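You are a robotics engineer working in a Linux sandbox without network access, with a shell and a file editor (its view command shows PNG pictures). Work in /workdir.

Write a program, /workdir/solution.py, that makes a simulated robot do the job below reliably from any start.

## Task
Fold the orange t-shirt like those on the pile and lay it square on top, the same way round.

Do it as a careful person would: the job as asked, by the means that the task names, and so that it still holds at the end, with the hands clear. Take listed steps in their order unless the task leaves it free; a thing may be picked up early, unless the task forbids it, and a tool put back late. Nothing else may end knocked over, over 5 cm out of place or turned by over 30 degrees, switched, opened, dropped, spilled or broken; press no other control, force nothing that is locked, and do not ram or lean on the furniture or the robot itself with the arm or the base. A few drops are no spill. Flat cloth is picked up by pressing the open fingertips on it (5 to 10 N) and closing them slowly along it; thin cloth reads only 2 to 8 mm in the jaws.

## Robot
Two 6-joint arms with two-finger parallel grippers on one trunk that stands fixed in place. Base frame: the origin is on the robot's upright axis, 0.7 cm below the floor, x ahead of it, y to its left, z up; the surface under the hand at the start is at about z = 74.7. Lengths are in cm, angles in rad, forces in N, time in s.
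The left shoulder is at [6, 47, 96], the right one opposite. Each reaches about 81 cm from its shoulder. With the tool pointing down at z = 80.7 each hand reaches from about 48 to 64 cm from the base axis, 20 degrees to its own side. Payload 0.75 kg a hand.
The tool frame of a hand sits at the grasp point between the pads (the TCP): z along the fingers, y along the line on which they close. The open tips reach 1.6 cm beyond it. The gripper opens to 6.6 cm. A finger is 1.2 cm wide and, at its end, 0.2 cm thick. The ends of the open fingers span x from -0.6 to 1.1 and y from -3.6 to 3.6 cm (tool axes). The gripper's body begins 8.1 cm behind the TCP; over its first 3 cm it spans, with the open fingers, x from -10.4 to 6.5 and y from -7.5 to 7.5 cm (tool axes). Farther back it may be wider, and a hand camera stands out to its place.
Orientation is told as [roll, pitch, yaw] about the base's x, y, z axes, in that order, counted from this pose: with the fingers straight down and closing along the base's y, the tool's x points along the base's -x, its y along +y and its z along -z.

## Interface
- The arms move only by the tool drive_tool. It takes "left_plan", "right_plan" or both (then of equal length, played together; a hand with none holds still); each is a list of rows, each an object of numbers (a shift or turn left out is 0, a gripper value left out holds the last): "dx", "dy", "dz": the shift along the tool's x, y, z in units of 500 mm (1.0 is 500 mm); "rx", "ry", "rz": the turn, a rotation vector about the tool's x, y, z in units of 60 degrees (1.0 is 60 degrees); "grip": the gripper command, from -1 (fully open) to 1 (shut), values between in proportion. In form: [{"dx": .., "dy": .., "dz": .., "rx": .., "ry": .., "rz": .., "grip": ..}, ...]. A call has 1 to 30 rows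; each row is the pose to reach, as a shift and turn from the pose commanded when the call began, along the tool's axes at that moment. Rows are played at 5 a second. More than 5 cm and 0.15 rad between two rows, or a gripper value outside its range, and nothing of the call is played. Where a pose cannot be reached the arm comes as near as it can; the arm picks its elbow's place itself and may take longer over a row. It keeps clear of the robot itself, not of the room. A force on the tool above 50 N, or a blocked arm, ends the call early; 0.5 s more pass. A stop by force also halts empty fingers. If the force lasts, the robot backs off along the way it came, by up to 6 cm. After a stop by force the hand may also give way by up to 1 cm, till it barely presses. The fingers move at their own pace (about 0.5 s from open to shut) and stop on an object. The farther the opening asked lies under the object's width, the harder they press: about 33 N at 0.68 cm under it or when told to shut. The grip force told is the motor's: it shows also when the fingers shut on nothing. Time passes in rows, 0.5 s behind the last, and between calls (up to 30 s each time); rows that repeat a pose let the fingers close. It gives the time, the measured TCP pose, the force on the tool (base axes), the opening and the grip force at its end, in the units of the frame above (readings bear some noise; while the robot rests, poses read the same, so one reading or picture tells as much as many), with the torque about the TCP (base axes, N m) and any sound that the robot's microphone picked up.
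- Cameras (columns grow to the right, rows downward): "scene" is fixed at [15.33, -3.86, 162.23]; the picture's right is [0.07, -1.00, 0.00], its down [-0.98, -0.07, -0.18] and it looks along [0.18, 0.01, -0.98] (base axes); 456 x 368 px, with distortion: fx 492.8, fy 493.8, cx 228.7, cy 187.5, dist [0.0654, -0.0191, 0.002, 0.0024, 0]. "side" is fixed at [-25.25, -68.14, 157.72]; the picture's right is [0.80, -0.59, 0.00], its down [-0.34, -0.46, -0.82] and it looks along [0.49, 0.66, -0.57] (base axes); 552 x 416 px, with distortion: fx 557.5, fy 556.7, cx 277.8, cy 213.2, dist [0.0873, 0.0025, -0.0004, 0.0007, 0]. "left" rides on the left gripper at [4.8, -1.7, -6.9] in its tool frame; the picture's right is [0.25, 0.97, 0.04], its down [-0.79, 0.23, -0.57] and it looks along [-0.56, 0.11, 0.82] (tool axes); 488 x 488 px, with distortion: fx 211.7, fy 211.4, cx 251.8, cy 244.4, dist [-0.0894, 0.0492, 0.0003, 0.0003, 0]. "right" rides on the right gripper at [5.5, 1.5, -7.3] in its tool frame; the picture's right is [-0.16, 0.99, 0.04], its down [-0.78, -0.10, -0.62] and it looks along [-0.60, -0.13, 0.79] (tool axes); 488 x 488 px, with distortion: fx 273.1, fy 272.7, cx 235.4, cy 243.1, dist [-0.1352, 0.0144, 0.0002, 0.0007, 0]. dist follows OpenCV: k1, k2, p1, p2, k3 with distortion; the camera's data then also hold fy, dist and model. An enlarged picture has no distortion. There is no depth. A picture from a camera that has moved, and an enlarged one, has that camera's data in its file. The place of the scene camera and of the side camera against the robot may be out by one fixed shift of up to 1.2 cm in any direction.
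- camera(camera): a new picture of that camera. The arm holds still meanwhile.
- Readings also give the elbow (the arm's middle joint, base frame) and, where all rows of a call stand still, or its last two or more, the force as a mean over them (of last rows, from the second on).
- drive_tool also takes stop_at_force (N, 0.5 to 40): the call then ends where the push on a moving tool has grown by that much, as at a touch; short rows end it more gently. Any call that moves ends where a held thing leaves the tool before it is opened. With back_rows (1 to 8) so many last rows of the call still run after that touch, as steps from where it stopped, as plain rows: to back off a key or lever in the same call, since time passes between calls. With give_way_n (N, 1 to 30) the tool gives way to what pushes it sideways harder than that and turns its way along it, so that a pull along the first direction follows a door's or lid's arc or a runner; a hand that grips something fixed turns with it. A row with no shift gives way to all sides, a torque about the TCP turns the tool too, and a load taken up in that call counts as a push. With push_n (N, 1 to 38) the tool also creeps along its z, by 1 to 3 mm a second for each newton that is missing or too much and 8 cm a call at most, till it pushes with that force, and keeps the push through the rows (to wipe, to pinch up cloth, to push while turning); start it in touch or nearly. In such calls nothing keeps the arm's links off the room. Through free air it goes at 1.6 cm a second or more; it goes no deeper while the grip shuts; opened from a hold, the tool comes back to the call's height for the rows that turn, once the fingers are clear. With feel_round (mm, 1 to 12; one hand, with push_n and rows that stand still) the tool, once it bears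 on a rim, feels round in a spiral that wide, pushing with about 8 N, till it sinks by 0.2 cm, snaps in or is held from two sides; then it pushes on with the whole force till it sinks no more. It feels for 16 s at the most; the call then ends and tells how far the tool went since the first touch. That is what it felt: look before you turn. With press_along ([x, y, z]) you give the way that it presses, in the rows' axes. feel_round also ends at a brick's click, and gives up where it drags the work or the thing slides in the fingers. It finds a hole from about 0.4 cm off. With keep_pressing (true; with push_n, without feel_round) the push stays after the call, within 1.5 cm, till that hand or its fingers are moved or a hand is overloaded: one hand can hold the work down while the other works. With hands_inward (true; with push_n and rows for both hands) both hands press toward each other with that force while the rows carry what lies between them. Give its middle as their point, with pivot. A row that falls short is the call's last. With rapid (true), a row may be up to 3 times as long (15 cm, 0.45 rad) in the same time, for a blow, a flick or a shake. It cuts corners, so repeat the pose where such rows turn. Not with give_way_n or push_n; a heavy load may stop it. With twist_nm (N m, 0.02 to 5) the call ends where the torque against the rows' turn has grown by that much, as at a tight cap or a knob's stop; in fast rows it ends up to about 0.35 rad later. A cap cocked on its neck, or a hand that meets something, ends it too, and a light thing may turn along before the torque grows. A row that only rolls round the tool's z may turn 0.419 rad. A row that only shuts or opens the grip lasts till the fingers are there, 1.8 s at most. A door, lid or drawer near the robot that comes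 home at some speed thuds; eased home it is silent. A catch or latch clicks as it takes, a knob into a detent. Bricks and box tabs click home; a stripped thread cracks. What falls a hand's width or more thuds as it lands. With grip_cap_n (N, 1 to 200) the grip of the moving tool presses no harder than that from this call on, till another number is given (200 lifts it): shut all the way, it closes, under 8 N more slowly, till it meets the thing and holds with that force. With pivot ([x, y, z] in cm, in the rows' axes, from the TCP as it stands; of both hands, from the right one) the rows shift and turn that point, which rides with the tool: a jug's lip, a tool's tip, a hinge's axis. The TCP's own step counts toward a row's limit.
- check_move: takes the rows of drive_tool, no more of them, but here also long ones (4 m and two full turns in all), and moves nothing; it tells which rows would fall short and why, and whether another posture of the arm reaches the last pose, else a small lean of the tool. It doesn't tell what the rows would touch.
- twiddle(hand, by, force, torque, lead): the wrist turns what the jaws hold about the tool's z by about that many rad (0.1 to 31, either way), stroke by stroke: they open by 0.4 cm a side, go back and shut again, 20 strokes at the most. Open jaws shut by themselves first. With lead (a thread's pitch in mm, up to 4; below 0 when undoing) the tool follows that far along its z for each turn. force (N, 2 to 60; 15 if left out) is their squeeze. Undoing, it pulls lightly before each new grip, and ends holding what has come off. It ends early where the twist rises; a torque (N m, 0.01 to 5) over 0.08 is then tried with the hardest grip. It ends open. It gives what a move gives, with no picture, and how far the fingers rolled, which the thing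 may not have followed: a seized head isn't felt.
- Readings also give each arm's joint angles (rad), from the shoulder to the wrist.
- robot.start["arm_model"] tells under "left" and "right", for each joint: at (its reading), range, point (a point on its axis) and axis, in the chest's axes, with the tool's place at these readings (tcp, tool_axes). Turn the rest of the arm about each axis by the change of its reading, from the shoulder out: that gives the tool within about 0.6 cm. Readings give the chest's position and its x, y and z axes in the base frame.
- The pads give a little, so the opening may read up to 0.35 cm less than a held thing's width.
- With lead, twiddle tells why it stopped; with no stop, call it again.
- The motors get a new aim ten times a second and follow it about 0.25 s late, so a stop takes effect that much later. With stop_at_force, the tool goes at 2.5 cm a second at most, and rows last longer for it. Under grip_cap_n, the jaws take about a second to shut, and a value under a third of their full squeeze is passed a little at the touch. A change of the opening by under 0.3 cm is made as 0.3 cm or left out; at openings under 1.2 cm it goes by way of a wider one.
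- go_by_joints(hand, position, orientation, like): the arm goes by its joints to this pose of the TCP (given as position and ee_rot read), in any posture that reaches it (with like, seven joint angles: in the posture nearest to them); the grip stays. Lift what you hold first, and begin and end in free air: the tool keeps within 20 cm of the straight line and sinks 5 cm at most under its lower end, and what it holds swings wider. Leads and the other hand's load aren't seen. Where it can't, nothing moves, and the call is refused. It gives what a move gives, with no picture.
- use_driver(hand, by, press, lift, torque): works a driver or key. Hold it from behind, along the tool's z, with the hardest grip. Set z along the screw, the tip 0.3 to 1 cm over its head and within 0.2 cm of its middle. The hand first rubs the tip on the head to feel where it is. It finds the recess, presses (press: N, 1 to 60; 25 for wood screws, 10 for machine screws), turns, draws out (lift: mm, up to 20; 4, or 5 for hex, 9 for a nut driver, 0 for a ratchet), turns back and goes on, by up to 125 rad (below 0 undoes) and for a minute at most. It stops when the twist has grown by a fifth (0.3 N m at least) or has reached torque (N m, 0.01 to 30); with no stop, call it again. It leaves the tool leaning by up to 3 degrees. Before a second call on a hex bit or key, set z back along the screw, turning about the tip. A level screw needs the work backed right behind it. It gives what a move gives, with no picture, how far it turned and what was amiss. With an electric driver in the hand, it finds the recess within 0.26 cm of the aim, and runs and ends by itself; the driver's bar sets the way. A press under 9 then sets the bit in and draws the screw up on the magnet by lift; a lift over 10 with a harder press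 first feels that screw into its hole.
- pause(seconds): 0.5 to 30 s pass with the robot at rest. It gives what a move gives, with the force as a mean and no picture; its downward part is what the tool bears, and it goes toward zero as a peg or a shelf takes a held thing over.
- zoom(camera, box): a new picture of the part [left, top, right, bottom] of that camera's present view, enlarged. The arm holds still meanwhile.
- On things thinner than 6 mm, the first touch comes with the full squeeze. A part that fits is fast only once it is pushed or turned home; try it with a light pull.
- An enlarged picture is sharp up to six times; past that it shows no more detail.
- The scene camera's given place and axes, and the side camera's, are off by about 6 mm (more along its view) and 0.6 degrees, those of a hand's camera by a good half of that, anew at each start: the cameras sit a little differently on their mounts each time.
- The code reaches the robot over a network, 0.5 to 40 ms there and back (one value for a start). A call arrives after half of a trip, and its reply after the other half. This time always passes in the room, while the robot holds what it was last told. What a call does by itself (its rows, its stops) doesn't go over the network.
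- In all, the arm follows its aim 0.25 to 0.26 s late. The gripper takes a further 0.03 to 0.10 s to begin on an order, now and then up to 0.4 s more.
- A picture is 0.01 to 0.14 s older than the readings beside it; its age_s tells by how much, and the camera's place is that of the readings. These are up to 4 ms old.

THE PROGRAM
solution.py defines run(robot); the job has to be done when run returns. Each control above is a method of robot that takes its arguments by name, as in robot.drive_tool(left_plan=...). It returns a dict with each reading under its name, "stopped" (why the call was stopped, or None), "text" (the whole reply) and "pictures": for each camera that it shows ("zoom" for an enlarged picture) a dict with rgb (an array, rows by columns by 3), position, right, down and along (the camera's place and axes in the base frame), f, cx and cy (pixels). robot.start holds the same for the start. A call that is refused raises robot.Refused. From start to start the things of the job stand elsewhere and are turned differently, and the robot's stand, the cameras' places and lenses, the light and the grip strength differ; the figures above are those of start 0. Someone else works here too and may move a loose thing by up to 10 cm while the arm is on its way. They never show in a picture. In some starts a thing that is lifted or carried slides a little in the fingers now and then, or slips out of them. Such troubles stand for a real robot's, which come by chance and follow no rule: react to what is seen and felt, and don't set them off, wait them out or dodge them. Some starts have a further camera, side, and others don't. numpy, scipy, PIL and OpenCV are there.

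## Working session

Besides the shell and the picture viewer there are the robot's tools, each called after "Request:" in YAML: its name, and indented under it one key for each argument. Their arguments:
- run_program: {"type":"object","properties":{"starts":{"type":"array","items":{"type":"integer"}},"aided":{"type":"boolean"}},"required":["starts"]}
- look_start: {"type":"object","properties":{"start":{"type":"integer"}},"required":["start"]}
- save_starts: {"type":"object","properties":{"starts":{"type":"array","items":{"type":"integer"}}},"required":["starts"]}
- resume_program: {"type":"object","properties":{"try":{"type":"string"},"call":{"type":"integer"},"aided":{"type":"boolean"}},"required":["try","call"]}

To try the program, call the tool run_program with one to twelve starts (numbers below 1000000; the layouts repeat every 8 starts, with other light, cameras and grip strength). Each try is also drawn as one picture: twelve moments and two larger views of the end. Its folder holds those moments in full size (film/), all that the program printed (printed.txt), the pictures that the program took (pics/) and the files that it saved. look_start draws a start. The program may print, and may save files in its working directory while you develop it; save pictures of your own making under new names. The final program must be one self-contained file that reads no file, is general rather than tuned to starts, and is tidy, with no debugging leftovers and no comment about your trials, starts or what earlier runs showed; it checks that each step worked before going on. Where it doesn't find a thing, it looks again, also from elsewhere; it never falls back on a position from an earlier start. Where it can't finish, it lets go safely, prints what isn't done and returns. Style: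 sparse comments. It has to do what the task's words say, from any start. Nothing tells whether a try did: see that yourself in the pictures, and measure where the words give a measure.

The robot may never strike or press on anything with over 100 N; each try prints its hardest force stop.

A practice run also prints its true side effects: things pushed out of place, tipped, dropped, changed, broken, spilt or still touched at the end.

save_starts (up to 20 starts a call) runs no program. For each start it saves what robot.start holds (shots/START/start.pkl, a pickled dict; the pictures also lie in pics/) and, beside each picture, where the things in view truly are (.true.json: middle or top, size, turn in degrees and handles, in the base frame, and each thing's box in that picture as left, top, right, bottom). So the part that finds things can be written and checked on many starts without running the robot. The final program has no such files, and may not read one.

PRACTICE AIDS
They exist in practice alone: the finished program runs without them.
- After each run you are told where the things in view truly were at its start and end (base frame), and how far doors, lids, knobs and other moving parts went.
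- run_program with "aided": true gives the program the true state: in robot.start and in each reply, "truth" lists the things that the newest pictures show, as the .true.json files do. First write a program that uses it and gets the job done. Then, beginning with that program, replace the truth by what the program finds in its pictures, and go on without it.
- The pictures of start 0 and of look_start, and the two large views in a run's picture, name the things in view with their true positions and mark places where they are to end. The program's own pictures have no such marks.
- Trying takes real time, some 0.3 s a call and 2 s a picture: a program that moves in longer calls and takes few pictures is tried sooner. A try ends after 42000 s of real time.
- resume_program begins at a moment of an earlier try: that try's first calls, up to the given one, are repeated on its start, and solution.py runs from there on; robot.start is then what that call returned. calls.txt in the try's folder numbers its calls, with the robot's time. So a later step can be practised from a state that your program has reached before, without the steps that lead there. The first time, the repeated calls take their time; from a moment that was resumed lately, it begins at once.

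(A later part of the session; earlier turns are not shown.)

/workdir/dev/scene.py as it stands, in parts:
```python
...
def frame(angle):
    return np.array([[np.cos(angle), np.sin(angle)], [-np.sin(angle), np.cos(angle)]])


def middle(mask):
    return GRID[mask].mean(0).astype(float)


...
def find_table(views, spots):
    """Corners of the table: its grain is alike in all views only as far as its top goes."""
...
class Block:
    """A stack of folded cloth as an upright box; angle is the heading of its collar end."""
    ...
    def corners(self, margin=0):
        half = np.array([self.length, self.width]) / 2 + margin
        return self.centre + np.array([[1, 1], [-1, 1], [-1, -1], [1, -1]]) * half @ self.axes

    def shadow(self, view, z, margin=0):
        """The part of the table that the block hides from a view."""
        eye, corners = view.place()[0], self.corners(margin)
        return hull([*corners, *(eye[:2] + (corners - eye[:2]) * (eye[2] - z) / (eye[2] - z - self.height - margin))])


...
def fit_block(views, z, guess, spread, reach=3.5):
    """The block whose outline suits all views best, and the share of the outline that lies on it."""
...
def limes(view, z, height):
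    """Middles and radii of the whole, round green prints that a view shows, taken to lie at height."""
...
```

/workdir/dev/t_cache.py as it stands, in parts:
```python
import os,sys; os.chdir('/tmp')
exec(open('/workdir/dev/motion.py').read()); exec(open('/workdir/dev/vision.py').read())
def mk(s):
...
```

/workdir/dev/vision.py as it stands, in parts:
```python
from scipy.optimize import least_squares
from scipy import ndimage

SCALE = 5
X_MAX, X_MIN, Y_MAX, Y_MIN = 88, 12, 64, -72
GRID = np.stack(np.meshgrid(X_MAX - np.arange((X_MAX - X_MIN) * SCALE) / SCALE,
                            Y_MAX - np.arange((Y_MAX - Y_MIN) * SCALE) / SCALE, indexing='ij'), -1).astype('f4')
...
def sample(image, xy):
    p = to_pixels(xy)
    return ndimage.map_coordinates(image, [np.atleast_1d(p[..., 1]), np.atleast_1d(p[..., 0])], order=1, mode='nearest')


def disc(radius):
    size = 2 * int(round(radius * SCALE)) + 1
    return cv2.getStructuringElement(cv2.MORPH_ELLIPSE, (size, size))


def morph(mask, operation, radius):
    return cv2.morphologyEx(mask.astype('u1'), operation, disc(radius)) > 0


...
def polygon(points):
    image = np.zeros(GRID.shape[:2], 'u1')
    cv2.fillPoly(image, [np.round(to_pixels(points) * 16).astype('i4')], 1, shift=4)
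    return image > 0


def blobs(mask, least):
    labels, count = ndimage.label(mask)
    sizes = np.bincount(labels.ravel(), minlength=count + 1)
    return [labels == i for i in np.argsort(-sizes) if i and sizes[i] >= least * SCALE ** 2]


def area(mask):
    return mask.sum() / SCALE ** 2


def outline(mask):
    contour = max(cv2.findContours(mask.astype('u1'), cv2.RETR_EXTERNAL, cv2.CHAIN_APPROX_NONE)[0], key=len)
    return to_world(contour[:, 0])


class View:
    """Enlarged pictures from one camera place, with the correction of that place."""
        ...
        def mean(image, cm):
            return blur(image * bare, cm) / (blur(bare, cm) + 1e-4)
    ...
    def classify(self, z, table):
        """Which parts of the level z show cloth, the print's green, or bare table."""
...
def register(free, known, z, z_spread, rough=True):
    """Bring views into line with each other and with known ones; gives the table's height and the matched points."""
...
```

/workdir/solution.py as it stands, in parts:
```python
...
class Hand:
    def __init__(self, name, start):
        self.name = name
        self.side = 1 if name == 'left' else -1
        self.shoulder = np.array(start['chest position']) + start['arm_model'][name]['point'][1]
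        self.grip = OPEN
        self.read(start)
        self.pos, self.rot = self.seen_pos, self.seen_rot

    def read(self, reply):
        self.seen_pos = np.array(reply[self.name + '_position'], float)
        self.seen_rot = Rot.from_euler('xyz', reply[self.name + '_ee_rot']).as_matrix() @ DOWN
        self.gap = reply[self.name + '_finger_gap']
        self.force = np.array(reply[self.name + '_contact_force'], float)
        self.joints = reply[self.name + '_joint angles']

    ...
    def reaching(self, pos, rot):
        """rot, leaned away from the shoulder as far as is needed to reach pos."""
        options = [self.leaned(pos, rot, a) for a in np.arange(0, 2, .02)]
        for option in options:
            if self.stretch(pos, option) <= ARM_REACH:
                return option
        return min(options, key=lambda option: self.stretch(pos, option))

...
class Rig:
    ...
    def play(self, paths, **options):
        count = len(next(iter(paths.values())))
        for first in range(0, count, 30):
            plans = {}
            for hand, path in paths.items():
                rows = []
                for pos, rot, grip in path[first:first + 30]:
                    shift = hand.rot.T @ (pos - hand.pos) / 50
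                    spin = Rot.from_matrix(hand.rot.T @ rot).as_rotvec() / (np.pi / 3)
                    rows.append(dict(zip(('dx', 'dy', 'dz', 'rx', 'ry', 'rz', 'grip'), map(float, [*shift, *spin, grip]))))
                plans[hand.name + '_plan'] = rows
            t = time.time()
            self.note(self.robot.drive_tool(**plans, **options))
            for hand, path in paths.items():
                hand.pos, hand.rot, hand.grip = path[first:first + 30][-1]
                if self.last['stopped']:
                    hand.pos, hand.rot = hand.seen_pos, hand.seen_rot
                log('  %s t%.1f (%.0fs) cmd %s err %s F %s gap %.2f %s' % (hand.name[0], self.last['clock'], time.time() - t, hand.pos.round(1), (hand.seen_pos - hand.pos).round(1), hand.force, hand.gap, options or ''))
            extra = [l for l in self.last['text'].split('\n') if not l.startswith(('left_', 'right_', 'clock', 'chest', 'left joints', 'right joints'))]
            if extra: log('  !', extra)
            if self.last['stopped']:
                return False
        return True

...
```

View /workdir/m.png

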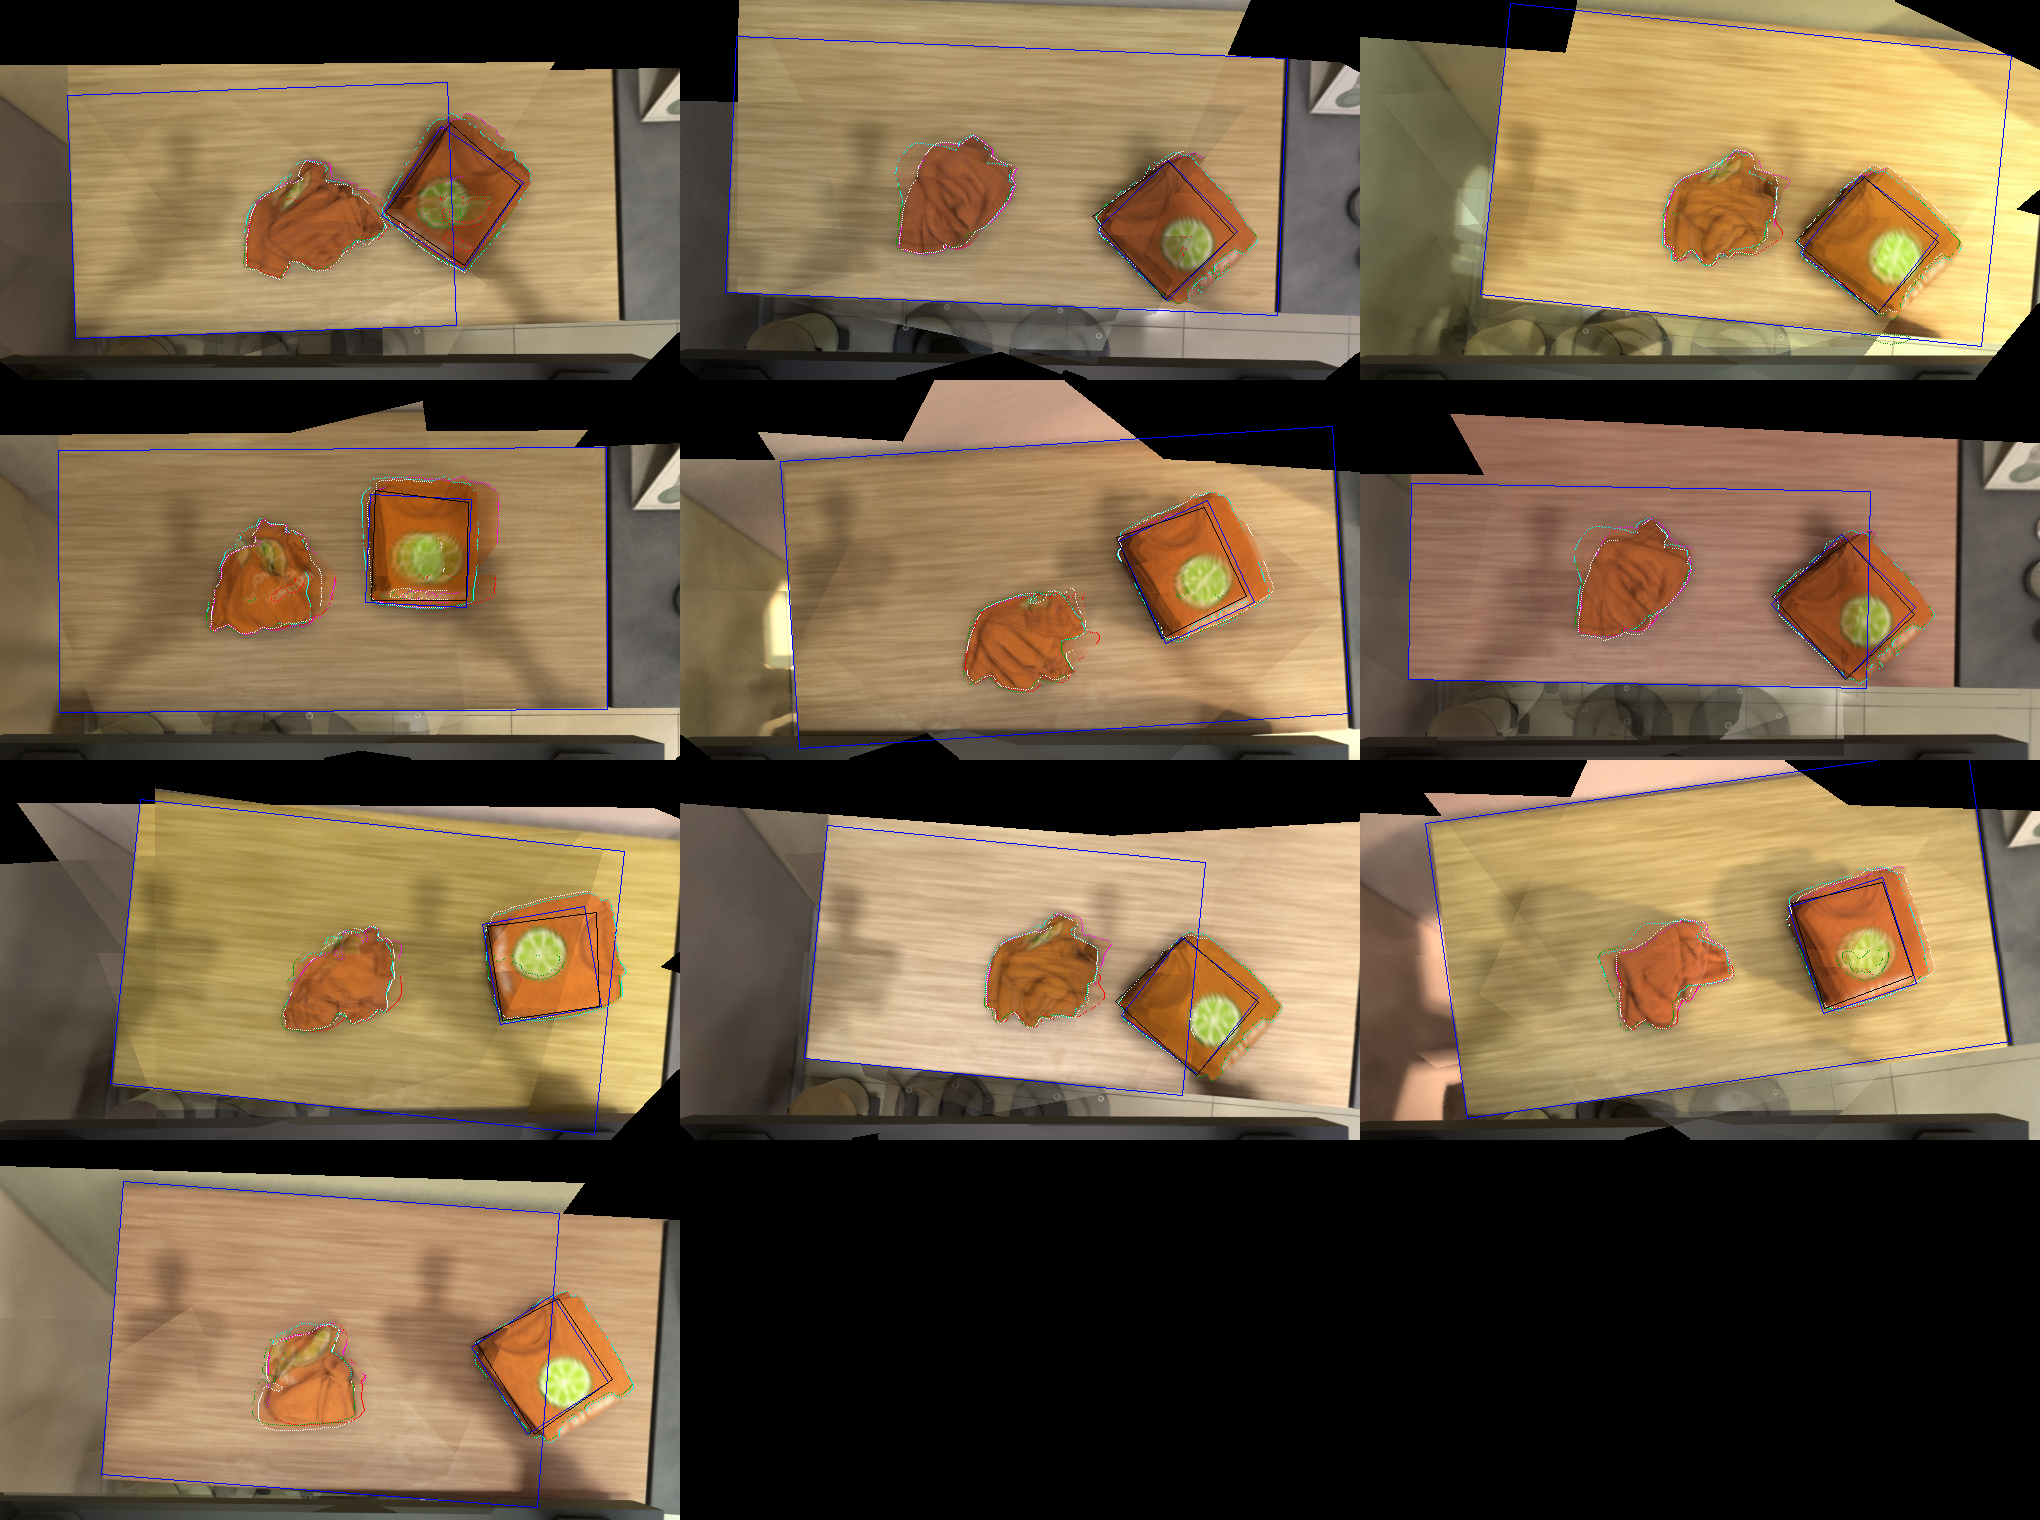

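```bash
cd /workdir && df -h . /tmp && du -sh runs/* | tail -20 && grep -h "stopped\|!" runs/005_start3/log.txt | sort | uniq -c | sort -rn | head -20; sed -n 1,200p runs/005_start0/log.txt | cut -c1-170 | grep -v "^  !" | tail -60
```

```text
Filesystem      Size  Used Avail Use% Mounted on
/dev/vda        252G  2.1G   80G   3% /
/dev/vda        252G  2.1G   80G   3% /
29M	runs/004_start3
34M	runs/004_start5
21M	runs/005_start0
22M	runs/005_start1
22M	runs/005_start2
22M	runs/005_start3
22M	runs/005_start4
22M	runs/005_start5
17M	runs/005_start6
22M	runs/005_start7
30M	runs/006_start1
29M	runs/006_start10
30M	runs/006_start11
30M	runs/006_start12
31M	runs/006_start14
31M	runs/006_start15
30M	runs/006_start2
31M	runs/006_start4
32M	runs/006_start5
31M	runs/006_start8
  l t7.2 (1s) cmd [ 42.  13. 124.] err [ 0.2  0.1 -1.1] F [-6.1  7.2 -8.5] gap 6.61 
  l t8.5 (1s) cmd [ 42.  13. 124.] err [ 0.2 -0.  -1. ] F [-2.5  2.5 -2.5] gap 0.00 
  l t9.7 (1s) cmd [ 42.  13. 124.] err [ 0.3  0.  -1. ] F [-2.9  3.2 -5.2] gap 6.58 
  jump left 12.3 [ 30.25  44.91 111.63] [0.086, -0.358, 0.0, 1.747, 0.0, 1.765, 0.086] None
  jump right 13.0 [ 30.27 -44.89 111.64] [0.089, -0.356, 0.0, 1.745, -0.002, 1.766, 0.086] None
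  jump right 15.6 [ 42.22 -15.18 122.89] [0.721, 0.115, 0.0, 0.983, 0.0, 1.391, 2.744] None
  r t16.5 (0s) cmd [ 42. -15. 124.] err [ 0.2 -0.2 -1.1] F [-4.2 -5.6 -5.5] gap 6.61 
  r t17.9 (1s) cmd [ 42. -15. 124.] err [ 0.2 -0.1 -1. ] F [-6.9 -7.  -8.6] gap 0.00 
  r t19.0 (1s) cmd [ 42. -15. 124.] err [ 0.3  0.  -0.9] F [-2.4 -2.2 -2.9] gap 6.58 
  jump right 21.6 [ 30.26 -44.86 111.64] [0.089, -0.356, 0.0, 1.745, -0.002, 1.766, 0.087] None
  l t27.6 (85s) cmd [36.  -4.8 78.7] err [-0.4  0.3 -0.8] F [-3.6  4.4  3.6] gap 0.90 
  l t31.1 (70s) cmd [ 42.   -2.  134.7] err [-0.1 -0.7 -1.6] F [-7.1  7.3 -7. ] gap 0.87 
truth [[37.1, -5.1, 120.2], [40.3, -8.9, 128.3], [47.4, -13.2, 123.8], [43.4, -4.2, 98.9]] [48.0, -11.3, 117.3] 0.09
lowest 3 35.79999999999998
  l t36.9 (60s) cmd [42.  32.  99.7] err [-0.3 -0.1 -1.8] F [ 0.   0.  -2.8] gap 6.61 
  jump left 38.1 [ 30.29  44.86 111.64] [0.091, -0.358, 0.0, 1.745, -0.002, 1.765, 0.077] None
  jump left 40.7 [ 42.16  13.16 122.92] [0.752, 0.169, 0.0, 0.908, 0.0, 1.408, 2.744] None
  l t41.6 (0s) cmd [ 42.  13. 124.] err [ 0.2  0.1 -1.1] F [-5.9  7.  -6.7] gap 6.61 
  l t43.0 (1s) cmd [ 42.  13. 124.] err [ 0.2  0.  -1. ] F [-6.4  7.1 -7.7] gap 0.00 
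  l t44.1 (1s) cmd [ 42.  13. 124.] err [ 0.3 -0.1 -1. ] F [-2.3  3.9 -2.9] gap 6.61 
  jump left 46.7 [ 30.23  44.84 111.62] [0.089, -0.356, 0.0, 1.745, 0.0, 1.768, 0.086] None
  jump right 47.4 [ 30.24 -44.87 111.64] [0.089, -0.356, 0.0, 1.745, -0.002, 1.766, 0.086] None
  jump right 50.1 [ 42.19 -15.16 122.93] [0.723, 0.117, 0.0, 0.981, -0.002, 1.393, 2.738] None
  r t51.0 (1s) cmd [ 42. -15. 124.] err [ 0.3 -0.1 -1. ] F [-6.6 -6.4 -8.1] gap 6.58 
  r t52.3 (1s) cmd [ 42. -15. 124.] err [ 0.3 -0.1 -1. ] F [-4.8 -4.9 -6.6] gap 0.00 
  r t53.4 (1s) cmd [ 42. -15. 124.] err [ 0.3 -0.1 -1. ] F [-4.  -5.4 -6.2] gap 6.61 
  jump right 56.0 [ 30.28 -44.84 111.67] [0.091, -0.356, 0.0, 1.744, -0.002, 1.766, 0.087] None
truth [[34.9, 19.0, 77.8], [38.1, 24.1, 76.3], [46.6, 14.7, 78.6], [37.6, 1.9, 75.7]] [52.2, 14.0, 76.8] 0.31
pinch left [38.   3.9] 2.95 0 True
  l t59.8 (3s) cmd [38.   3.9 77.5] err [-0.   0.4 -0.3] F [ 1.7 -1.3  1.5] gap 6.61 
  l t68.5 (93s) cmd [38.   3.9 77.5] err [ 0.1  0.3 -1.2] F [-2.8  4.6  9.4] gap 0.35 {'push_n': 7}
  l t72.8 (48s) cmd [ 42.   -2.  138.7] err [ 0.4 -0.5 -1.9] F [-7.1 10.6 -9.6] gap 0.35 
truth [[43.4, -9.9, 99.1], [45.3, -6.5, 81.9], [50.3, -2.1, 87.0], [41.9, -3.9, 138.2]] [46.8, -9.1, 112.9] 0.09
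lowest 1 54.859999999999985
  l t75.5 (30s) cmd [ 42.   25.  107.6] err [ 0.1 -0.2 -0.4] F [ 0.7 -1.4  2.4] gap 0.32 
truth [[41.7, 10.3, 76.0], [48.8, 0.4, 74.9], [48.3, 13.1, 74.8], [41.6, 22.6, 106.2]] [44.2, 18.8, 84.2] 0.17
pinch right [48.3  2.3] 3.41 -0.3 True
  r t79.0 (39s) cmd [48.2  1.6 77.3] err [-0.  -0.4 -0.6] F [0.8 1.6 3.1] gap 6.61 
  r t83.7 (60s) cmd [48.2  1.6 77.3] err [ 1.  -0.4 -1. ] F [ 0.5 -3.3 10.8] gap 0.41 {'push_n': 7}
  l t86.8 (36s) cmd [ 48.   29.6 110.7] err [-0.3 -0.5 -1. ] F [-9.6  2.7 -7.3] gap 0.32 
  r t86.8 (36s) cmd [ 48.  -21.2 110.7] err [-0.2  0.9 -3.2] F [-1.2  1.  -5.2] gap 0.41 
truth [[43.6, 1.6, 88.2], [47.8, -20.9, 105.7], [50.2, 0.6, 74.8], [47.2, 26.7, 109.0]] [49.2, 23.5, 85.7] 0.17
  l t89.7 (40s) cmd [24.  29.6 78.2] err [ 0.4 -0.1 -0.3] F [ 0.5 -1.1  3.3] gap 0.32 
  r t89.7 (40s) cmd [ 24.  -21.2  78.2] err [ 0.   0.7 -0.6] F [1.3 1.7 2.9] gap 0.41 
  l t92.2 (19s) cmd [24.  29.6 96.2] err [-0.3  0.3 -1.4] F [-0.1  1.3 -2.7] gap 6.61 
  r t92.2 (19s) cmd [ 24.  -21.2  96.2] err [-0.2  0.2 -1.9] F [-0.5 -0.3 -3.8] gap 6.61 
  jump left 93.7 [ 29.96  44.93 111.08] [0.086, -0.358, 0.0, 1.766, 0.0, 1.765, 0.077] None
  jump left 96.4 [ 42.22  13.21 122.9 ] [0.75, 0.173, 0.0, 0.902, 0.0, 1.414, 2.742] None
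  l t97.3 (0s) cmd [ 42.  13. 124.] err [ 0.2  0.2 -1.1] F [-6.   6.3 -7.7] gap 6.61 
  l t98.6 (1s) cmd [ 42.  13. 124.] err [ 0.3  0.  -1.1] F [-5.   6.1 -7.2] gap 0.00 
  l t99.7 (1s) cmd [ 42.  13. 124.] err [ 0.3 -0.1 -1. ] F [-2.   1.8 -1.7] gap 6.58 
  jump left 102.3 [ 30.25  44.8  111.66] [0.091, -0.358, 0.0, 1.745, -0.002, 1.766, 0.089] None
  jump right 104.0 [ 30.   -44.91 111.03] [0.089, -0.354, 0.0, 1.765, -0.002, 1.766, 0.077] None
  jump right 106.7 [ 42.2  -15.19 122.87] [0.721, 0.113, 0.0, 0.986, 0.002, 1.388, 2.738] None
  r t107.6 (0s) cmd [ 42. -15. 124.] err [ 0.3 -0.1 -1. ] F [-5.9 -6.1 -8.6] gap 6.61 
  r t108.9 (1s) cmd [ 42. -15. 124.] err [ 0.3 -0.1 -1. ] F [-0.8 -2.  -1.7] gap 0.00 
  r t110.0 (1s) cmd [ 42. -15. 124.] err [ 0.3 -0.1 -1. ] F [-5.2 -4.4 -7.2] gap 6.58 
  jump right 112.6 [ 30.27 -44.86 111.59] [0.091, -0.358, 0.0, 1.747, -0.002, 1.763, 0.091] None
truth [[38.1, 0.9, 74.9], [24.0, -18.6, 75.1], [49.7, 0.8, 74.8], [23.1, 27.2, 77.0]] [45.5, 22.5, 74.9] 0.61
real 631.0447504520416
```

```bash
cd /workdir && cat > dev/motion.py <<'E'
import time, pickle  #D
import cv2
import numpy as np
from scipy import ndimage
from scipy.optimize import least_squares
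from scipy.spatial.transform import Rotation as Rot

DOWN = np.diag([-1., 1., -1.])
UP = np.array([0., 0., 1.])
OPEN, SHUT = -1., 1.
HAND_LENGTH, ARM_REACH, TIP, JAWS = 20., 59.3, 1.6, 6.6
BODY = np.array([[x, y, z] for x in (-10.4, 6.5) for y in (-7.5, 7.5) for z in (-8.1, -11.1)])
LOG = open('log.txt', 'w')  #D
def log(*a): print(*a, file=LOG, flush=True)  #D
np.set_printoptions(precision=2, suppress=True, linewidth=200)  #D


def unit(v):
    v = np.asarray(v, float)
    return v / max(np.linalg.norm(v), 1e-9)


def distance(a, b):
    return np.linalg.norm(np.subtract(a, b), axis=-1)


def heading(v):
    return np.arctan2(v[1], v[0])


def wrap(a, period=2 * np.pi):
    return (a + period / 2) % period - period / 2


def turn(vector):
    return Rot.from_rotvec(vector).as_matrix()


def at(xy, z):
    return np.array([xy[0], xy[1], z], float)


def upright(yaw, tilt=0):
    """The fingers down, closing across the heading yaw, and tilted towards that heading."""
    return turn(yaw * UP) @ turn([0, -tilt, 0]) @ DOWN


def opening(gap):
    return 1 - 2 * gap / JAWS


class Hand:
    def __init__(self, name, start):
        self.name = name
        self.side = 1 if name == 'left' else -1
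        self.shoulder = np.array(start['chest position']) + start['arm_model'][name]['point'][1]
        self.grip = OPEN
        self.read(start)
        self.pos, self.rot = self.seen_pos, self.seen_rot
        self.adrift = True

    def read(self, reply):
        self.seen_pos = np.array(reply[self.name + '_position'], float)
        self.seen_rot = Rot.from_euler('xyz', reply[self.name + '_ee_rot']).as_matrix() @ DOWN
        self.gap = reply[self.name + '_finger_gap']
        self.force = np.array(reply[self.name + '_contact_force'], float)

    @property
    def yaw(self):
        return heading(self.rot[:, 1]) - np.pi / 2

    @property
    def lag(self):
        return self.pos - self.seen_pos

    def outward(self, pos):
        return heading(np.asarray(pos)[:2] - self.shoulder[:2])

    def stretch(self, pos, rot):
        return np.linalg.norm(pos - HAND_LENGTH * rot[:, 2] - self.shoulder)

    def reaching(self, pos, rot):
        """rot, leaned away from the shoulder as far as is needed to reach pos."""
        if self.stretch(pos, rot) <= ARM_REACH:
            return rot
        a = self.outward(pos)
        options = Rot.from_rotvec(np.outer(np.arange(0, 2, .02), [np.sin(a), -np.cos(a), 0])).as_matrix() @ rot
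        stretches = distance(pos - HAND_LENGTH * options[:, :, 2], self.shoulder)
        return options[np.argmin(np.maximum(stretches, ARM_REACH))]

    def pinching(self, spot, closing):
        """Orientation that sets both fingertips on spot, closing along that heading as nearly as reach allows."""
        out = self.outward(spot)
        off = wrap(closing + np.pi / 2 - out, np.pi)
        for share in (1, .8, .6, .4, .2, 0):
            for tilt in np.arange(0, .4 if share > .5 else .66, .02):
                rot = upright(out + share * off, tilt)
                if self.stretch(spot - TIP * rot[:, 2], rot) <= ARM_REACH - .5:
                    return rot

    def spare(self, xy):
        """How far xy lies inside the ring on the table where this hand can pinch."""
        return np.minimum(70 - distance(xy, self.shoulder[:2]), np.asarray(xy)[..., 0] - 25)


class Rig:
    def __init__(self, robot):
        self.robot = robot
        self.hands = self.left, self.right = Hand('left', robot.start), Hand('right', robot.start)
        self.last = robot.start
        self.floor = -np.inf

    def note(self, reply):
        self.last = reply
        for hand in self.hands:
            hand.read(reply)

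    def clear_of_table(self, pos, rot, grip):
        half = JAWS * (1 - grip) / 4 + .3
        tips = np.array([[0, half, TIP], [0, -half, TIP]])
        lowest = pos[2] + min((tips @ rot[2]).min(), (BODY @ rot[2]).min() - 1.5)
        return pos + max(0, self.floor - lowest) * UP, rot, grip

    def play(self, paths, **options):
        """Drive through rows of (pos, rot, grip); False if the robot stopped on the way."""
        for first in range(0, len(next(iter(paths.values()))), 30):
            plans, ends = {}, {}
            for hand, path in paths.items():
                rows = plans[hand.name + '_plan'] = []
                for pose in path[first:first + 30]:
                    pos, rot, grip = ends[hand] = self.clear_of_table(*pose)
                    shift = hand.rot.T @ (pos - hand.pos) / 50
                    spin = Rot.from_matrix(hand.rot.T @ rot).as_rotvec() / (np.pi / 3)
                    rows.append(dict(zip(('dx', 'dy', 'dz', 'rx', 'ry', 'rz', 'grip'), map(float, [*shift, *spin, grip]))))
            t = time.time()  #D
            self.note(self.robot.drive_tool(**plans, **options))
            for hand in paths:
                hand.pos, hand.rot, hand.grip = ends[hand]
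                if self.last['stopped']:
                    hand.pos, hand.rot, hand.adrift = hand.seen_pos, hand.seen_rot, True
                log('  %s t%.1f (%.0fs) cmd %s err %s F %s gap %.2f %s' % (hand.name[0], self.last['clock'], time.time() - t, hand.pos.round(1), -hand.lag.round(1), hand.force, hand.gap, options or ''))  #D
            extra = [l for l in self.last['text'].split('\n') if not l.startswith(('left_', 'right_', 'clock', 'chest', 'left joints', 'right joints')) and 'stops so far' not in l]  #D
            if extra or self.last['stopped']: log('  !', self.last['stopped'], extra)  #D
            if self.last['stopped']:
                return False
        return True

    def move(self, routes, step=4.4, rest=0, **options):
        """routes: for each hand a list of (pos, rot[, grip]), None for as before; legs of both hands run in step."""
        paths = {hand: [] for hand in routes}
        state = {hand: (hand.pos, hand.rot, hand.grip) for hand in routes}
        for leg in zip(*routes.values()):
            goals = {}
            for hand, (pos, rot, *grip) in zip(routes, leg):
                pos = state[hand][0] if pos is None else np.asarray(pos, float)
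                goals[hand] = pos, hand.reaching(pos, state[hand][1] if rot is None else rot), grip[0] if grip else state[hand][2]
            count = max(1, *(int(np.ceil(distance(goals[h][0], state[h][0]) / step)) for h in routes))
            while True:
                legs = {hand: self.between(hand, state[hand], goals[hand], count) for hand in routes}
                if count > 90 or all(self.smooth([state[h], *legs[h]]) for h in routes):
                    break
                count += 1 + count // 15
            for hand in routes:
                paths[hand] += legs[hand]
                state[hand] = legs[hand][-1]
        return self.play({hand: paths[hand] + [state[hand]] * rest for hand in routes}, **options)

    def between(self, hand, a, b, count):
        spin = Rot.from_matrix(b[1] @ a[1].T).as_rotvec()
        poses = []
        for t in np.arange(1, count + 1) / count:
            pos, rot = a[0] + t * (b[0] - a[0]), turn(t * spin) @ a[1]
            if hand.stretch(pos, rot) > ARM_REACH + .3:
                rot = hand.reaching(pos, rot)
            poses.append(self.clear_of_table(pos, rot, a[2] + t * (b[2] - a[2])))
        return poses

    @staticmethod
    def smooth(poses):
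        return all(Rot.from_matrix(a[1].T @ b[1]).magnitude() < .147 and distance(a[0], b[0]) < 4.9 for a, b in zip(poses, poses[1:]))

    def settle(self, hand):
        """Make the commanded pose known again after a stop or a push."""
        if hand.adrift:
            angles = Rot.from_matrix(hand.rot @ DOWN.T).as_euler('xyz')
            self.note(self.robot.go_by_joints(hand=hand.name, position=hand.pos.tolist(), orientation=angles.tolist()))
            hand.adrift = False
E
python3 - <<'E'
s=open('/workdir/dev/vision.py').read()
s=s.replace("from scipy.optimize import least_squares\nfrom scipy import ndimage\n\n","")
open('/workdir/dev/vision.py','w').write(s)
E
cat >> dev/scene.py <<'E'


def find_block(views, z, like, near=None):
    """A folded shirt of about the size `like`, found by its print; None if no view shows one."""
    inside = np.any([v.cloth for v in views], 0) & ~np.any([v.clear for v in views], 0)
    spots, best = [], (None, .4)
    for lime, radius in (found for view in views for found in limes(view, z, like.height)):
        if any(distance(lime, s) < 3 for s in spots) or (near is not None and distance(lime, near) > 18):
            continue
        spots.append(lime)

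        def placed(angle):
            return Block(lime + PRINT_OFFSET * frame(angle)[0], angle, like.length, like.width, like.height)

        def cover(block):
            return 2 * inside[polygon(block.corners())].mean() - inside[polygon(block.corners(2))].mean()
        block = fit_block(views, z, max(map(placed, np.arange(0, 2 * np.pi, .1)), key=cover), [5, 5, .5, 2, 2, 1])[0]
        angle = block.angle + np.pi / 2 * np.round(wrap(heading(block.centre - lime) - block.angle) / (np.pi / 2))
        guess = Block(block.centre, wrap(angle), like.length, like.width, like.height)
        block, quality = fit_block(views, z, guess, [5, 5, .5, 1, 1, .5])
        block.lime = lime
        if quality > best[1]:
            best = block, quality
    return best[0]


class Sight:
    """What one round of views shows of the shirt."""

    def __init__(self, views, z, table, pile):
        self.views = views
        free = [v.seen & ~polygon(pile.shadow(v, z, .8)) for v in views]
        cloth = np.any([v.cloth & f for v, f in zip(views, free)], 0) & ~np.any([v.clear for v in views], 0)
        parts = [b for b in blobs(morph(morph(cloth, cv2.MORPH_CLOSE, .4), cv2.MORPH_OPEN, .3), 15) if area(b & table) > 15]
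        self.mask = ndimage.binary_fill_holes(parts[0]) if parts else cloth & False
        self.green = np.any([v.green & f for v, f in zip(views, free)], 0) & self.mask
        self.area = area(self.mask)

    def inward(self, xy, radius=3):
        """Direction into the cloth at a point of its outline, and the share of the surroundings that it fills."""
        around = distance(GRID, xy) < radius
        return unit(middle(around & self.mask) - xy), self.mask[around].mean()

    def tips(self):
        """Corners of the outline, the sharpest first."""
        points = outline(self.mask)
        filled = sample(cv2.filter2D(self.mask.astype('f4'), -1, disc(3) / disc(3).sum()), points)
        peaks = np.flatnonzero(filled <= ndimage.minimum_filter1d(filled, 6 * SCALE, mode='wrap'))
        return points[peaks[np.argsort(filled[peaks])]]
E
sed -i '1i PRINT_OFFSET = 3.6\n\n' dev/scene.py
cat > dev/job.py <<'E'
STATIONS = ((34, 21, 119, -.035), (37.5, 20, 120, .15), (41, 19, 120, .34))
FOLDED = Block((0, 0), 0, 21.5, 19.5, 5.6)
HANG = 55
THIN = .12


class Failed(Exception):
    pass


class Job:
    def __init__(self, robot):
        self.robot, self.rig = robot, Rig(robot)
        self.hands = self.left, self.right = self.rig.hands
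        self.z = None
        self.count = 0  #D

    def tiles(self, camera):
        rows, columns = self.robot.start['pictures'][camera]['rgb'].shape[:2]
        w, h = columns // 2 + 6, rows // 2 + 6
        boxes = [[u, v, u + w, v + h] for v in ((0, rows - h) if camera == 'scene' else (0,)) for u in (0, columns - w)]
        replies = [self.robot.zoom(camera=camera, box=box) for box in boxes]
        self.truth.update({(t['name'], round(t['top_z']) if 'folded' in t['name'] else 0): t for r in replies for t in r.get('truth') or []})  #D
        return [reply['pictures']['zoom'] for reply in replies]

    def park(self, hands):
        self.rig.move({h: [(at(h.pos, max(h.pos[2], 100)), None), ((30, 45 * h.side, 112), DOWN, OPEN)] for h in hands})
        for hand in hands:
            self.rig.settle(hand)

    def shoot(self, hands):
        self.truth = {}  #D
        self.park(hands)
        views = {'scene': View(self.tiles('scene'))}
        for i, (x, y, z, tilt) in enumerate(STATIONS):
            self.rig.move({h: [((x, y * h.side, z), upright(0, tilt))] for h in hands}, rest=1)
            for hand in hands:
                views[hand.name, i] = View(self.tiles(hand.name), (hand.seen_pos, hand.seen_rot))
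        return views

    def survey(self):
        """Line the cameras up, find the table by sight and touch, and find the pile."""
        self.known = self.shoot(self.hands)
        views = list(self.known.values())
        z, links = register(views, [], 74.7, 2)
        spots = np.concatenate([pairs[:, 0] for _, _, pairs in links])
        self.table = find_table(views, spots)
        self.top = polygon(self.table)
        for view in views:
            view.classify(z, self.top)
        self.z = self.touch(views, z)
        log('table z %.2f stereo %.2f' % (self.z, z), self.table.round(0).tolist())  #D
        self.rig.floor = self.z - .6
        register(views, [], self.z, .1, rough=False)
        self.pile = None
        return self.interpret(views, 'survey')

    def touch(self, views, z):
        room = ndimage.distance_transform_edt(self.top & ~np.any([v.cloth for v in views], 0)) / SCALE
        hand = self.left
        spot = GRID.reshape(-1, 2)[np.argmax(np.minimum(room, 10) - .3 * abs(distance(GRID, hand.shoulder[:2]) - 46) - 9 * (GRID[..., 0] < 32))]
        self.rig.move({hand: [(at(spot, z + 20), DOWN), (at(spot, z + TIP + 4), DOWN)]})
        for _ in range(4):
            self.rig.move({hand: [(at(spot, z + TIP - 5), DOWN)]}, step=.5, stop_at_force=6)
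            height = hand.seen_pos[2]
            self.rig.move({hand: [(hand.pos - .4 * UP, DOWN)]})
            if hand.seen_pos[2] > height - .25:
                self.rig.move({hand: [(at(spot, z + 20), DOWN)]})
                return height - TIP
        raise Failed('the table was not felt')

    def look(self, tag, hands=None):
        views = self.shoot(hands or self.hands)
        for key, view in views.items():
            view.error = self.known[key].error
        return self.interpret(list(views.values()), tag)

    def interpret(self, views, tag):
        for view in views:
            view.classify(self.z, self.top)
        pile = find_block(views, self.z, FOLDED, self.pile and self.pile.centre)
        if pile and (not self.pile or distance(pile.lime, self.pile.lime) > 1):
            self.pile = pile
            log('pile', pile.centre, round(np.degrees(pile.angle)), np.array([pile.length, pile.width, pile.height]))  #D
        if not self.pile:
            raise Failed('the pile was not found')
        sight = Sight(views, self.z, self.top, self.pile)
        self.dump(sight, tag)  #D
        return sight

    def dump(self, sight, tag):  #D
        self.count += 1; V = sight.views  #D
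        self.tee = self.truth.get(('orange t-shirt', 0)); t = self.tee or {}  #D
        log('LOOK', self.count, tag, 'area %.0f' % sight.area, t.get('own_corners'), t.get('neck'), t.get('lies_open'), 'real %.0f' % (time.time() - T0))  #D
        pack = [([{k: (cv2.imencode('.jpg', v, [cv2.IMWRITE_JPEG_QUALITY, 96])[1] if k == 'rgb' else v) for k, v in tile.items()} for tile in v.tiles], v.tool, v.error) for v in V]  #D
        pickle.dump(dict(views=pack, z=self.z, table=self.table, pile=self.pile.__dict__, truth=list(self.truth.values()), mask=np.packbits(sight.mask)), open('look%02d_%s.pkl' % (self.count, tag), 'wb'))  #D
        W = [v.seen * (1 / (1 + (distance(GRID, v.origin[:2]) / (v.origin[2] - self.z) * 3) ** 2)) ** 4 * (v.rgb.max(2) > 40) for v in V]  #D
        im = (sum(v.rgb * w[..., None] for v, w in zip(V, W)) / np.maximum(sum(W), 1e-12)[..., None]).clip(0, 255).astype('u1')  #D
        cv2.imwrite('look%02d_%s.jpg' % (self.count, tag), im[..., ::-1])  #D

    def near_edge(self, y):
        a, b = self.table[0], self.table[3]
        return a[0] + (y - a[1]) * (b[0] - a[0]) / (b[1] - a[1])

    def left_edge(self, x):
        a, b = self.table[3], self.table[2]
        return a[1] + (x - a[0]) * (b[1] - a[1]) / (b[0] - a[0])

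    def pinch(self, goals, height=0):
        """goals: for each hand (xy, heading to close along). True if every hand holds cloth afterwards."""
        spots = {h: at(xy, self.z + height) for h, (xy, _) in goals.items()}
        rots = {h: h.pinching(spots[h], closing) for h, (_, closing) in goals.items()}
        log('pinch', [(h.name, spots[h], round(np.degrees(goals[h][1])), None if rots[h] is None else np.degrees(Rot.from_matrix(rots[h] @ DOWN.T).as_euler('xyz')).round()) for h in goals])  #D
        if any(rot is None for rot in rots.values()):
            return False
        above = {h: spots[h] - (TIP + 1.2) * rots[h][:, 2] for h in goals}
        self.rig.move({h: [(above[h] + 14 * UP, rots[h], OPEN), (above[h] + 2.5 * UP, rots[h])] for h in goals}, rest=1)
        self.rig.move({h: [(above[h] + h.lag - .3 * UP, rots[h])] for h in goals})
        before = {h: h.seen_pos for h in goals}
        grips = [OPEN, OPEN, *np.linspace(OPEN, SHUT, 6)[1:], SHUT]
        self.rig.play({h: [(h.pos, h.rot, grip) for grip in grips] for h in goals}, push_n=7)
        for hand in goals:
            hand.pos = hand.pos + hand.rot[:, 2] * ((hand.seen_pos - before[hand]) @ hand.rot[:, 2] + .2)
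            hand.adrift = True
        return all(h.gap > THIN for h in goals)

    def let_go(self, hands, gap=4):
        self.rig.move({h: [(None, None, opening(gap)), (None, None), (h.pos + 10 * UP, None)] for h in hands})

    def grip_at(self, sight, tip, depth=2):
        inward = sight.inward(tip)[0]
        return tip + depth * inward, heading(inward)

    def trail(self, sight, tip, keep):
        """Lift the shirt by one tip and lower it so that its lowest tip comes to lie free on the table."""
        hand = self.left
        if not self.pinch({hand: self.grip_at(sight, tip)}):
            return False
        y = np.clip(self.pile.corners()[:, 1].max() + 14, -3, 8)
        x = max(self.near_edge(y) + 16, 40)
        rot = upright(hand.outward((x, y)))
        route = [(hand.pos + 22 * UP, upright(hand.yaw)), ((x, y, self.z + HANG + 6), rot), (None, None), ((x, y, self.z + HANG - 1), rot),
                 ((x, y + 26, self.z + HANG - 25), rot)]
        if not keep:
            route.append(((x, y + 38, self.z + 9), rot))
        return self.rig.move({hand: route}) and hand.gap > THIN

    def trailing_tip(self, sight):
        points = outline(sight.mask)
        far = points[np.argmax(distance(points, self.hold_xy))]
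        tips = sight.tips()
        return tips[np.argmin(distance(tips, far))] if distance(tips, far).min() < 2 else far

    def pair(self, centre, span, height, angle=0):
        """Poses of both hands, span apart on a line across the heading angle."""
        across = frame(angle)[1]
        return {h: (at(centre + h.side * span / 2 * across, self.z + height), upright(h.turned + angle)) for h in self.hands}

    def carry(self, *stages, **options):
        return self.rig.move({h: [stage[h] for stage in stages] for h in stages[0]}, **options)

    def take_pair(self):
        """Note how the hands are turned against the line between them."""
        angle = heading(self.left.pos - self.right.pos) - np.pi / 2
        for hand in self.hands:
            hand.turned = np.clip(wrap(hand.yaw - angle) + hand.side * .6, -1.1, 1.1) - hand.side * .6

    def tauten(self, centre, span, height, most):
        while True:
            self.carry(self.pair(centre, span, height))
            reached = distance(self.left.seen_pos, self.right.seen_pos)
            log('span %.1f reached %.1f' % (span, reached))  #D
            if span - reached > 2.6 or span >= most:
                return reached - 1
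            span = min(span + 3.5, most)

    def spread(self, sight, tip):
        """Hold the shirt by two tips that lie far apart and lay it down taut."""
        if not self.trail(sight, tip, True):
            return False
        self.hold_xy = self.left.pos[:2]
        sight = self.look('trail', [self.right])
        if not self.pinch({self.right: self.grip_at(sight, self.trailing_tip(sight), 1.7)}):
            return False
        self.take_pair()
        y = min(max(self.pile.corners()[:, 1].max() + 31, 10), self.left_edge(32) - 29)
        near = max(self.near_edge(y - 25), self.near_edge(y + 25), 23) + 6
        centre = np.array([near + 26, y])
        self.carry({self.left: (None, None), self.right: (self.right.pos + 14 * UP, None)}, self.pair(centre, 38, 36))
        span = self.tauten(centre, 41.5, 36, 56)
        self.carry(self.pair(centre + [4, 0], span, 33), self.pair(np.array([near + 7, y]), span, 8), self.pair(np.array([near, y]), span, 3.4))
        return True
E
cat > dev/exp1.py <<'E'
T0 = time.time()


def run(robot):
    job = Job(robot); L, R = job.hands; rig = job.rig
    sight = job.survey()
    def own(): return np.array(job.tee['own_corners'])
    def snap(xy, r=3.5):
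        tips = sight.tips(); d = distance(tips, xy)
        if d.min() < r: return tips[np.argmin(d)]
        pts = outline(sight.mask); return pts[np.argmin(distance(pts, xy))]
    def best_tip(): return next(t for t in sight.tips() if L.spare(t) > 0)
    def drag(tip):
        job.trail(sight, tip, False); job.hold_xy = L.pos[:2]; job.let_go([L], 6.6)
        return job.look('drag')
    sight = drag(best_tip())
    state = 'crumpled'
    for it in range(4):
        P = own(); C = P[:, :2]
        up = np.cross(np.append(C[2] - C[1], 0), np.append(C[3] - C[2], 0))[2] > 0
        pairs = [(h, s) for h, s in ((1, 2), (0, 3)) if L.spare(C[s]) > -3 and R.spare(C[h]) > -3 and distance(C[h], C[s]) > 29 and distance(snap(C[h]), C[h]) < 5 and distance(snap(C[s]), C[s]) < 6]
        log('STATE', it, job.tee['lies_open'], pairs, up)
        if job.tee['lies_open'] > .5 and pairs:
            h, s = pairs[0]
            if job.tee['lies_open'] > .9 and not up: state = 'flat'; break
            if not job.pinch({L: job.grip_at(sight, snap(C[s])), R: job.grip_at(sight, snap(C[h]))}):
                job.let_go(job.hands); sight = job.look('miss'); continue
            job.take_pair()
            mid = (L.pos + R.pos)[:2] / 2; span0 = distance(L.pos, R.pos); ang = heading(L.pos - R.pos) - np.pi / 2
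            y = min(max(job.pile.corners()[:, 1].max() + 23, 8), job.left_edge(45) - 28)
            span = 34; toward = h == 0
            log('relay', toward, y)
            near = max(job.near_edge(y - 17), job.near_edge(y + 17), 24) + 3
            def two(xl, xr, zl, zr): return {L: (np.array([xl, y + 16.5, job.z + zl]), upright(L.turned)), R: (np.array([xr, y - 16.5, job.z + zr]), upright(R.turned))}
            if toward:
                job.carry(job.pair(mid, span0, 18, ang), two(58, 56, 52, 45), two(70, 66, 49, 42), two(70, 66, 49, 42), two(near + 10, near + 16, 9, 7), two(near, near + 7, 3.2, 3.2))
            else:
                job.carry(job.pair(mid, span0, 18, ang), two(40, 42, 52, 45), two(24, 28, 49, 42), two(24, 28, 49, 42), two(63, 57, 9, 7), two(71, 63, 3.6, 3.6))
            job.let_go(job.hands); sight = job.look('relay')
            continue
        sleeves = [k for k in (2, 3) if L.spare(C[k]) > 0 and distance(snap(C[k]), C[k]) < 3.5 and P[k, 2] < job.z + 3]
        tip = job.trailing_tip(sight) if it == 0 else snap(C[sleeves[0]]) if sleeves else best_tip()
        if L.spare(tip) < -1: tip = best_tip()
        log('T1', tip, distance(C, tip))
        job.spread(sight, tip); job.let_go(job.hands); sight = job.look('spread')
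    log('END', state, job.tee['lies_open'], time.time() - T0); print(state, job.tee['lies_open'])
E
cat > dev/build.sh <<'E'
#!/bin/bash
cd /workdir/dev
for f in "$@"; do cat $f.py; echo; echo; done > ../solution.py
python3 -m py_compile ../solution.py && wc -l ../solution.py; rm -rf ../__pycache__
E
chmod +x dev/build.sh; dev/build.sh motion vision scene job exp1
```

```text
809 ../solution.py
```

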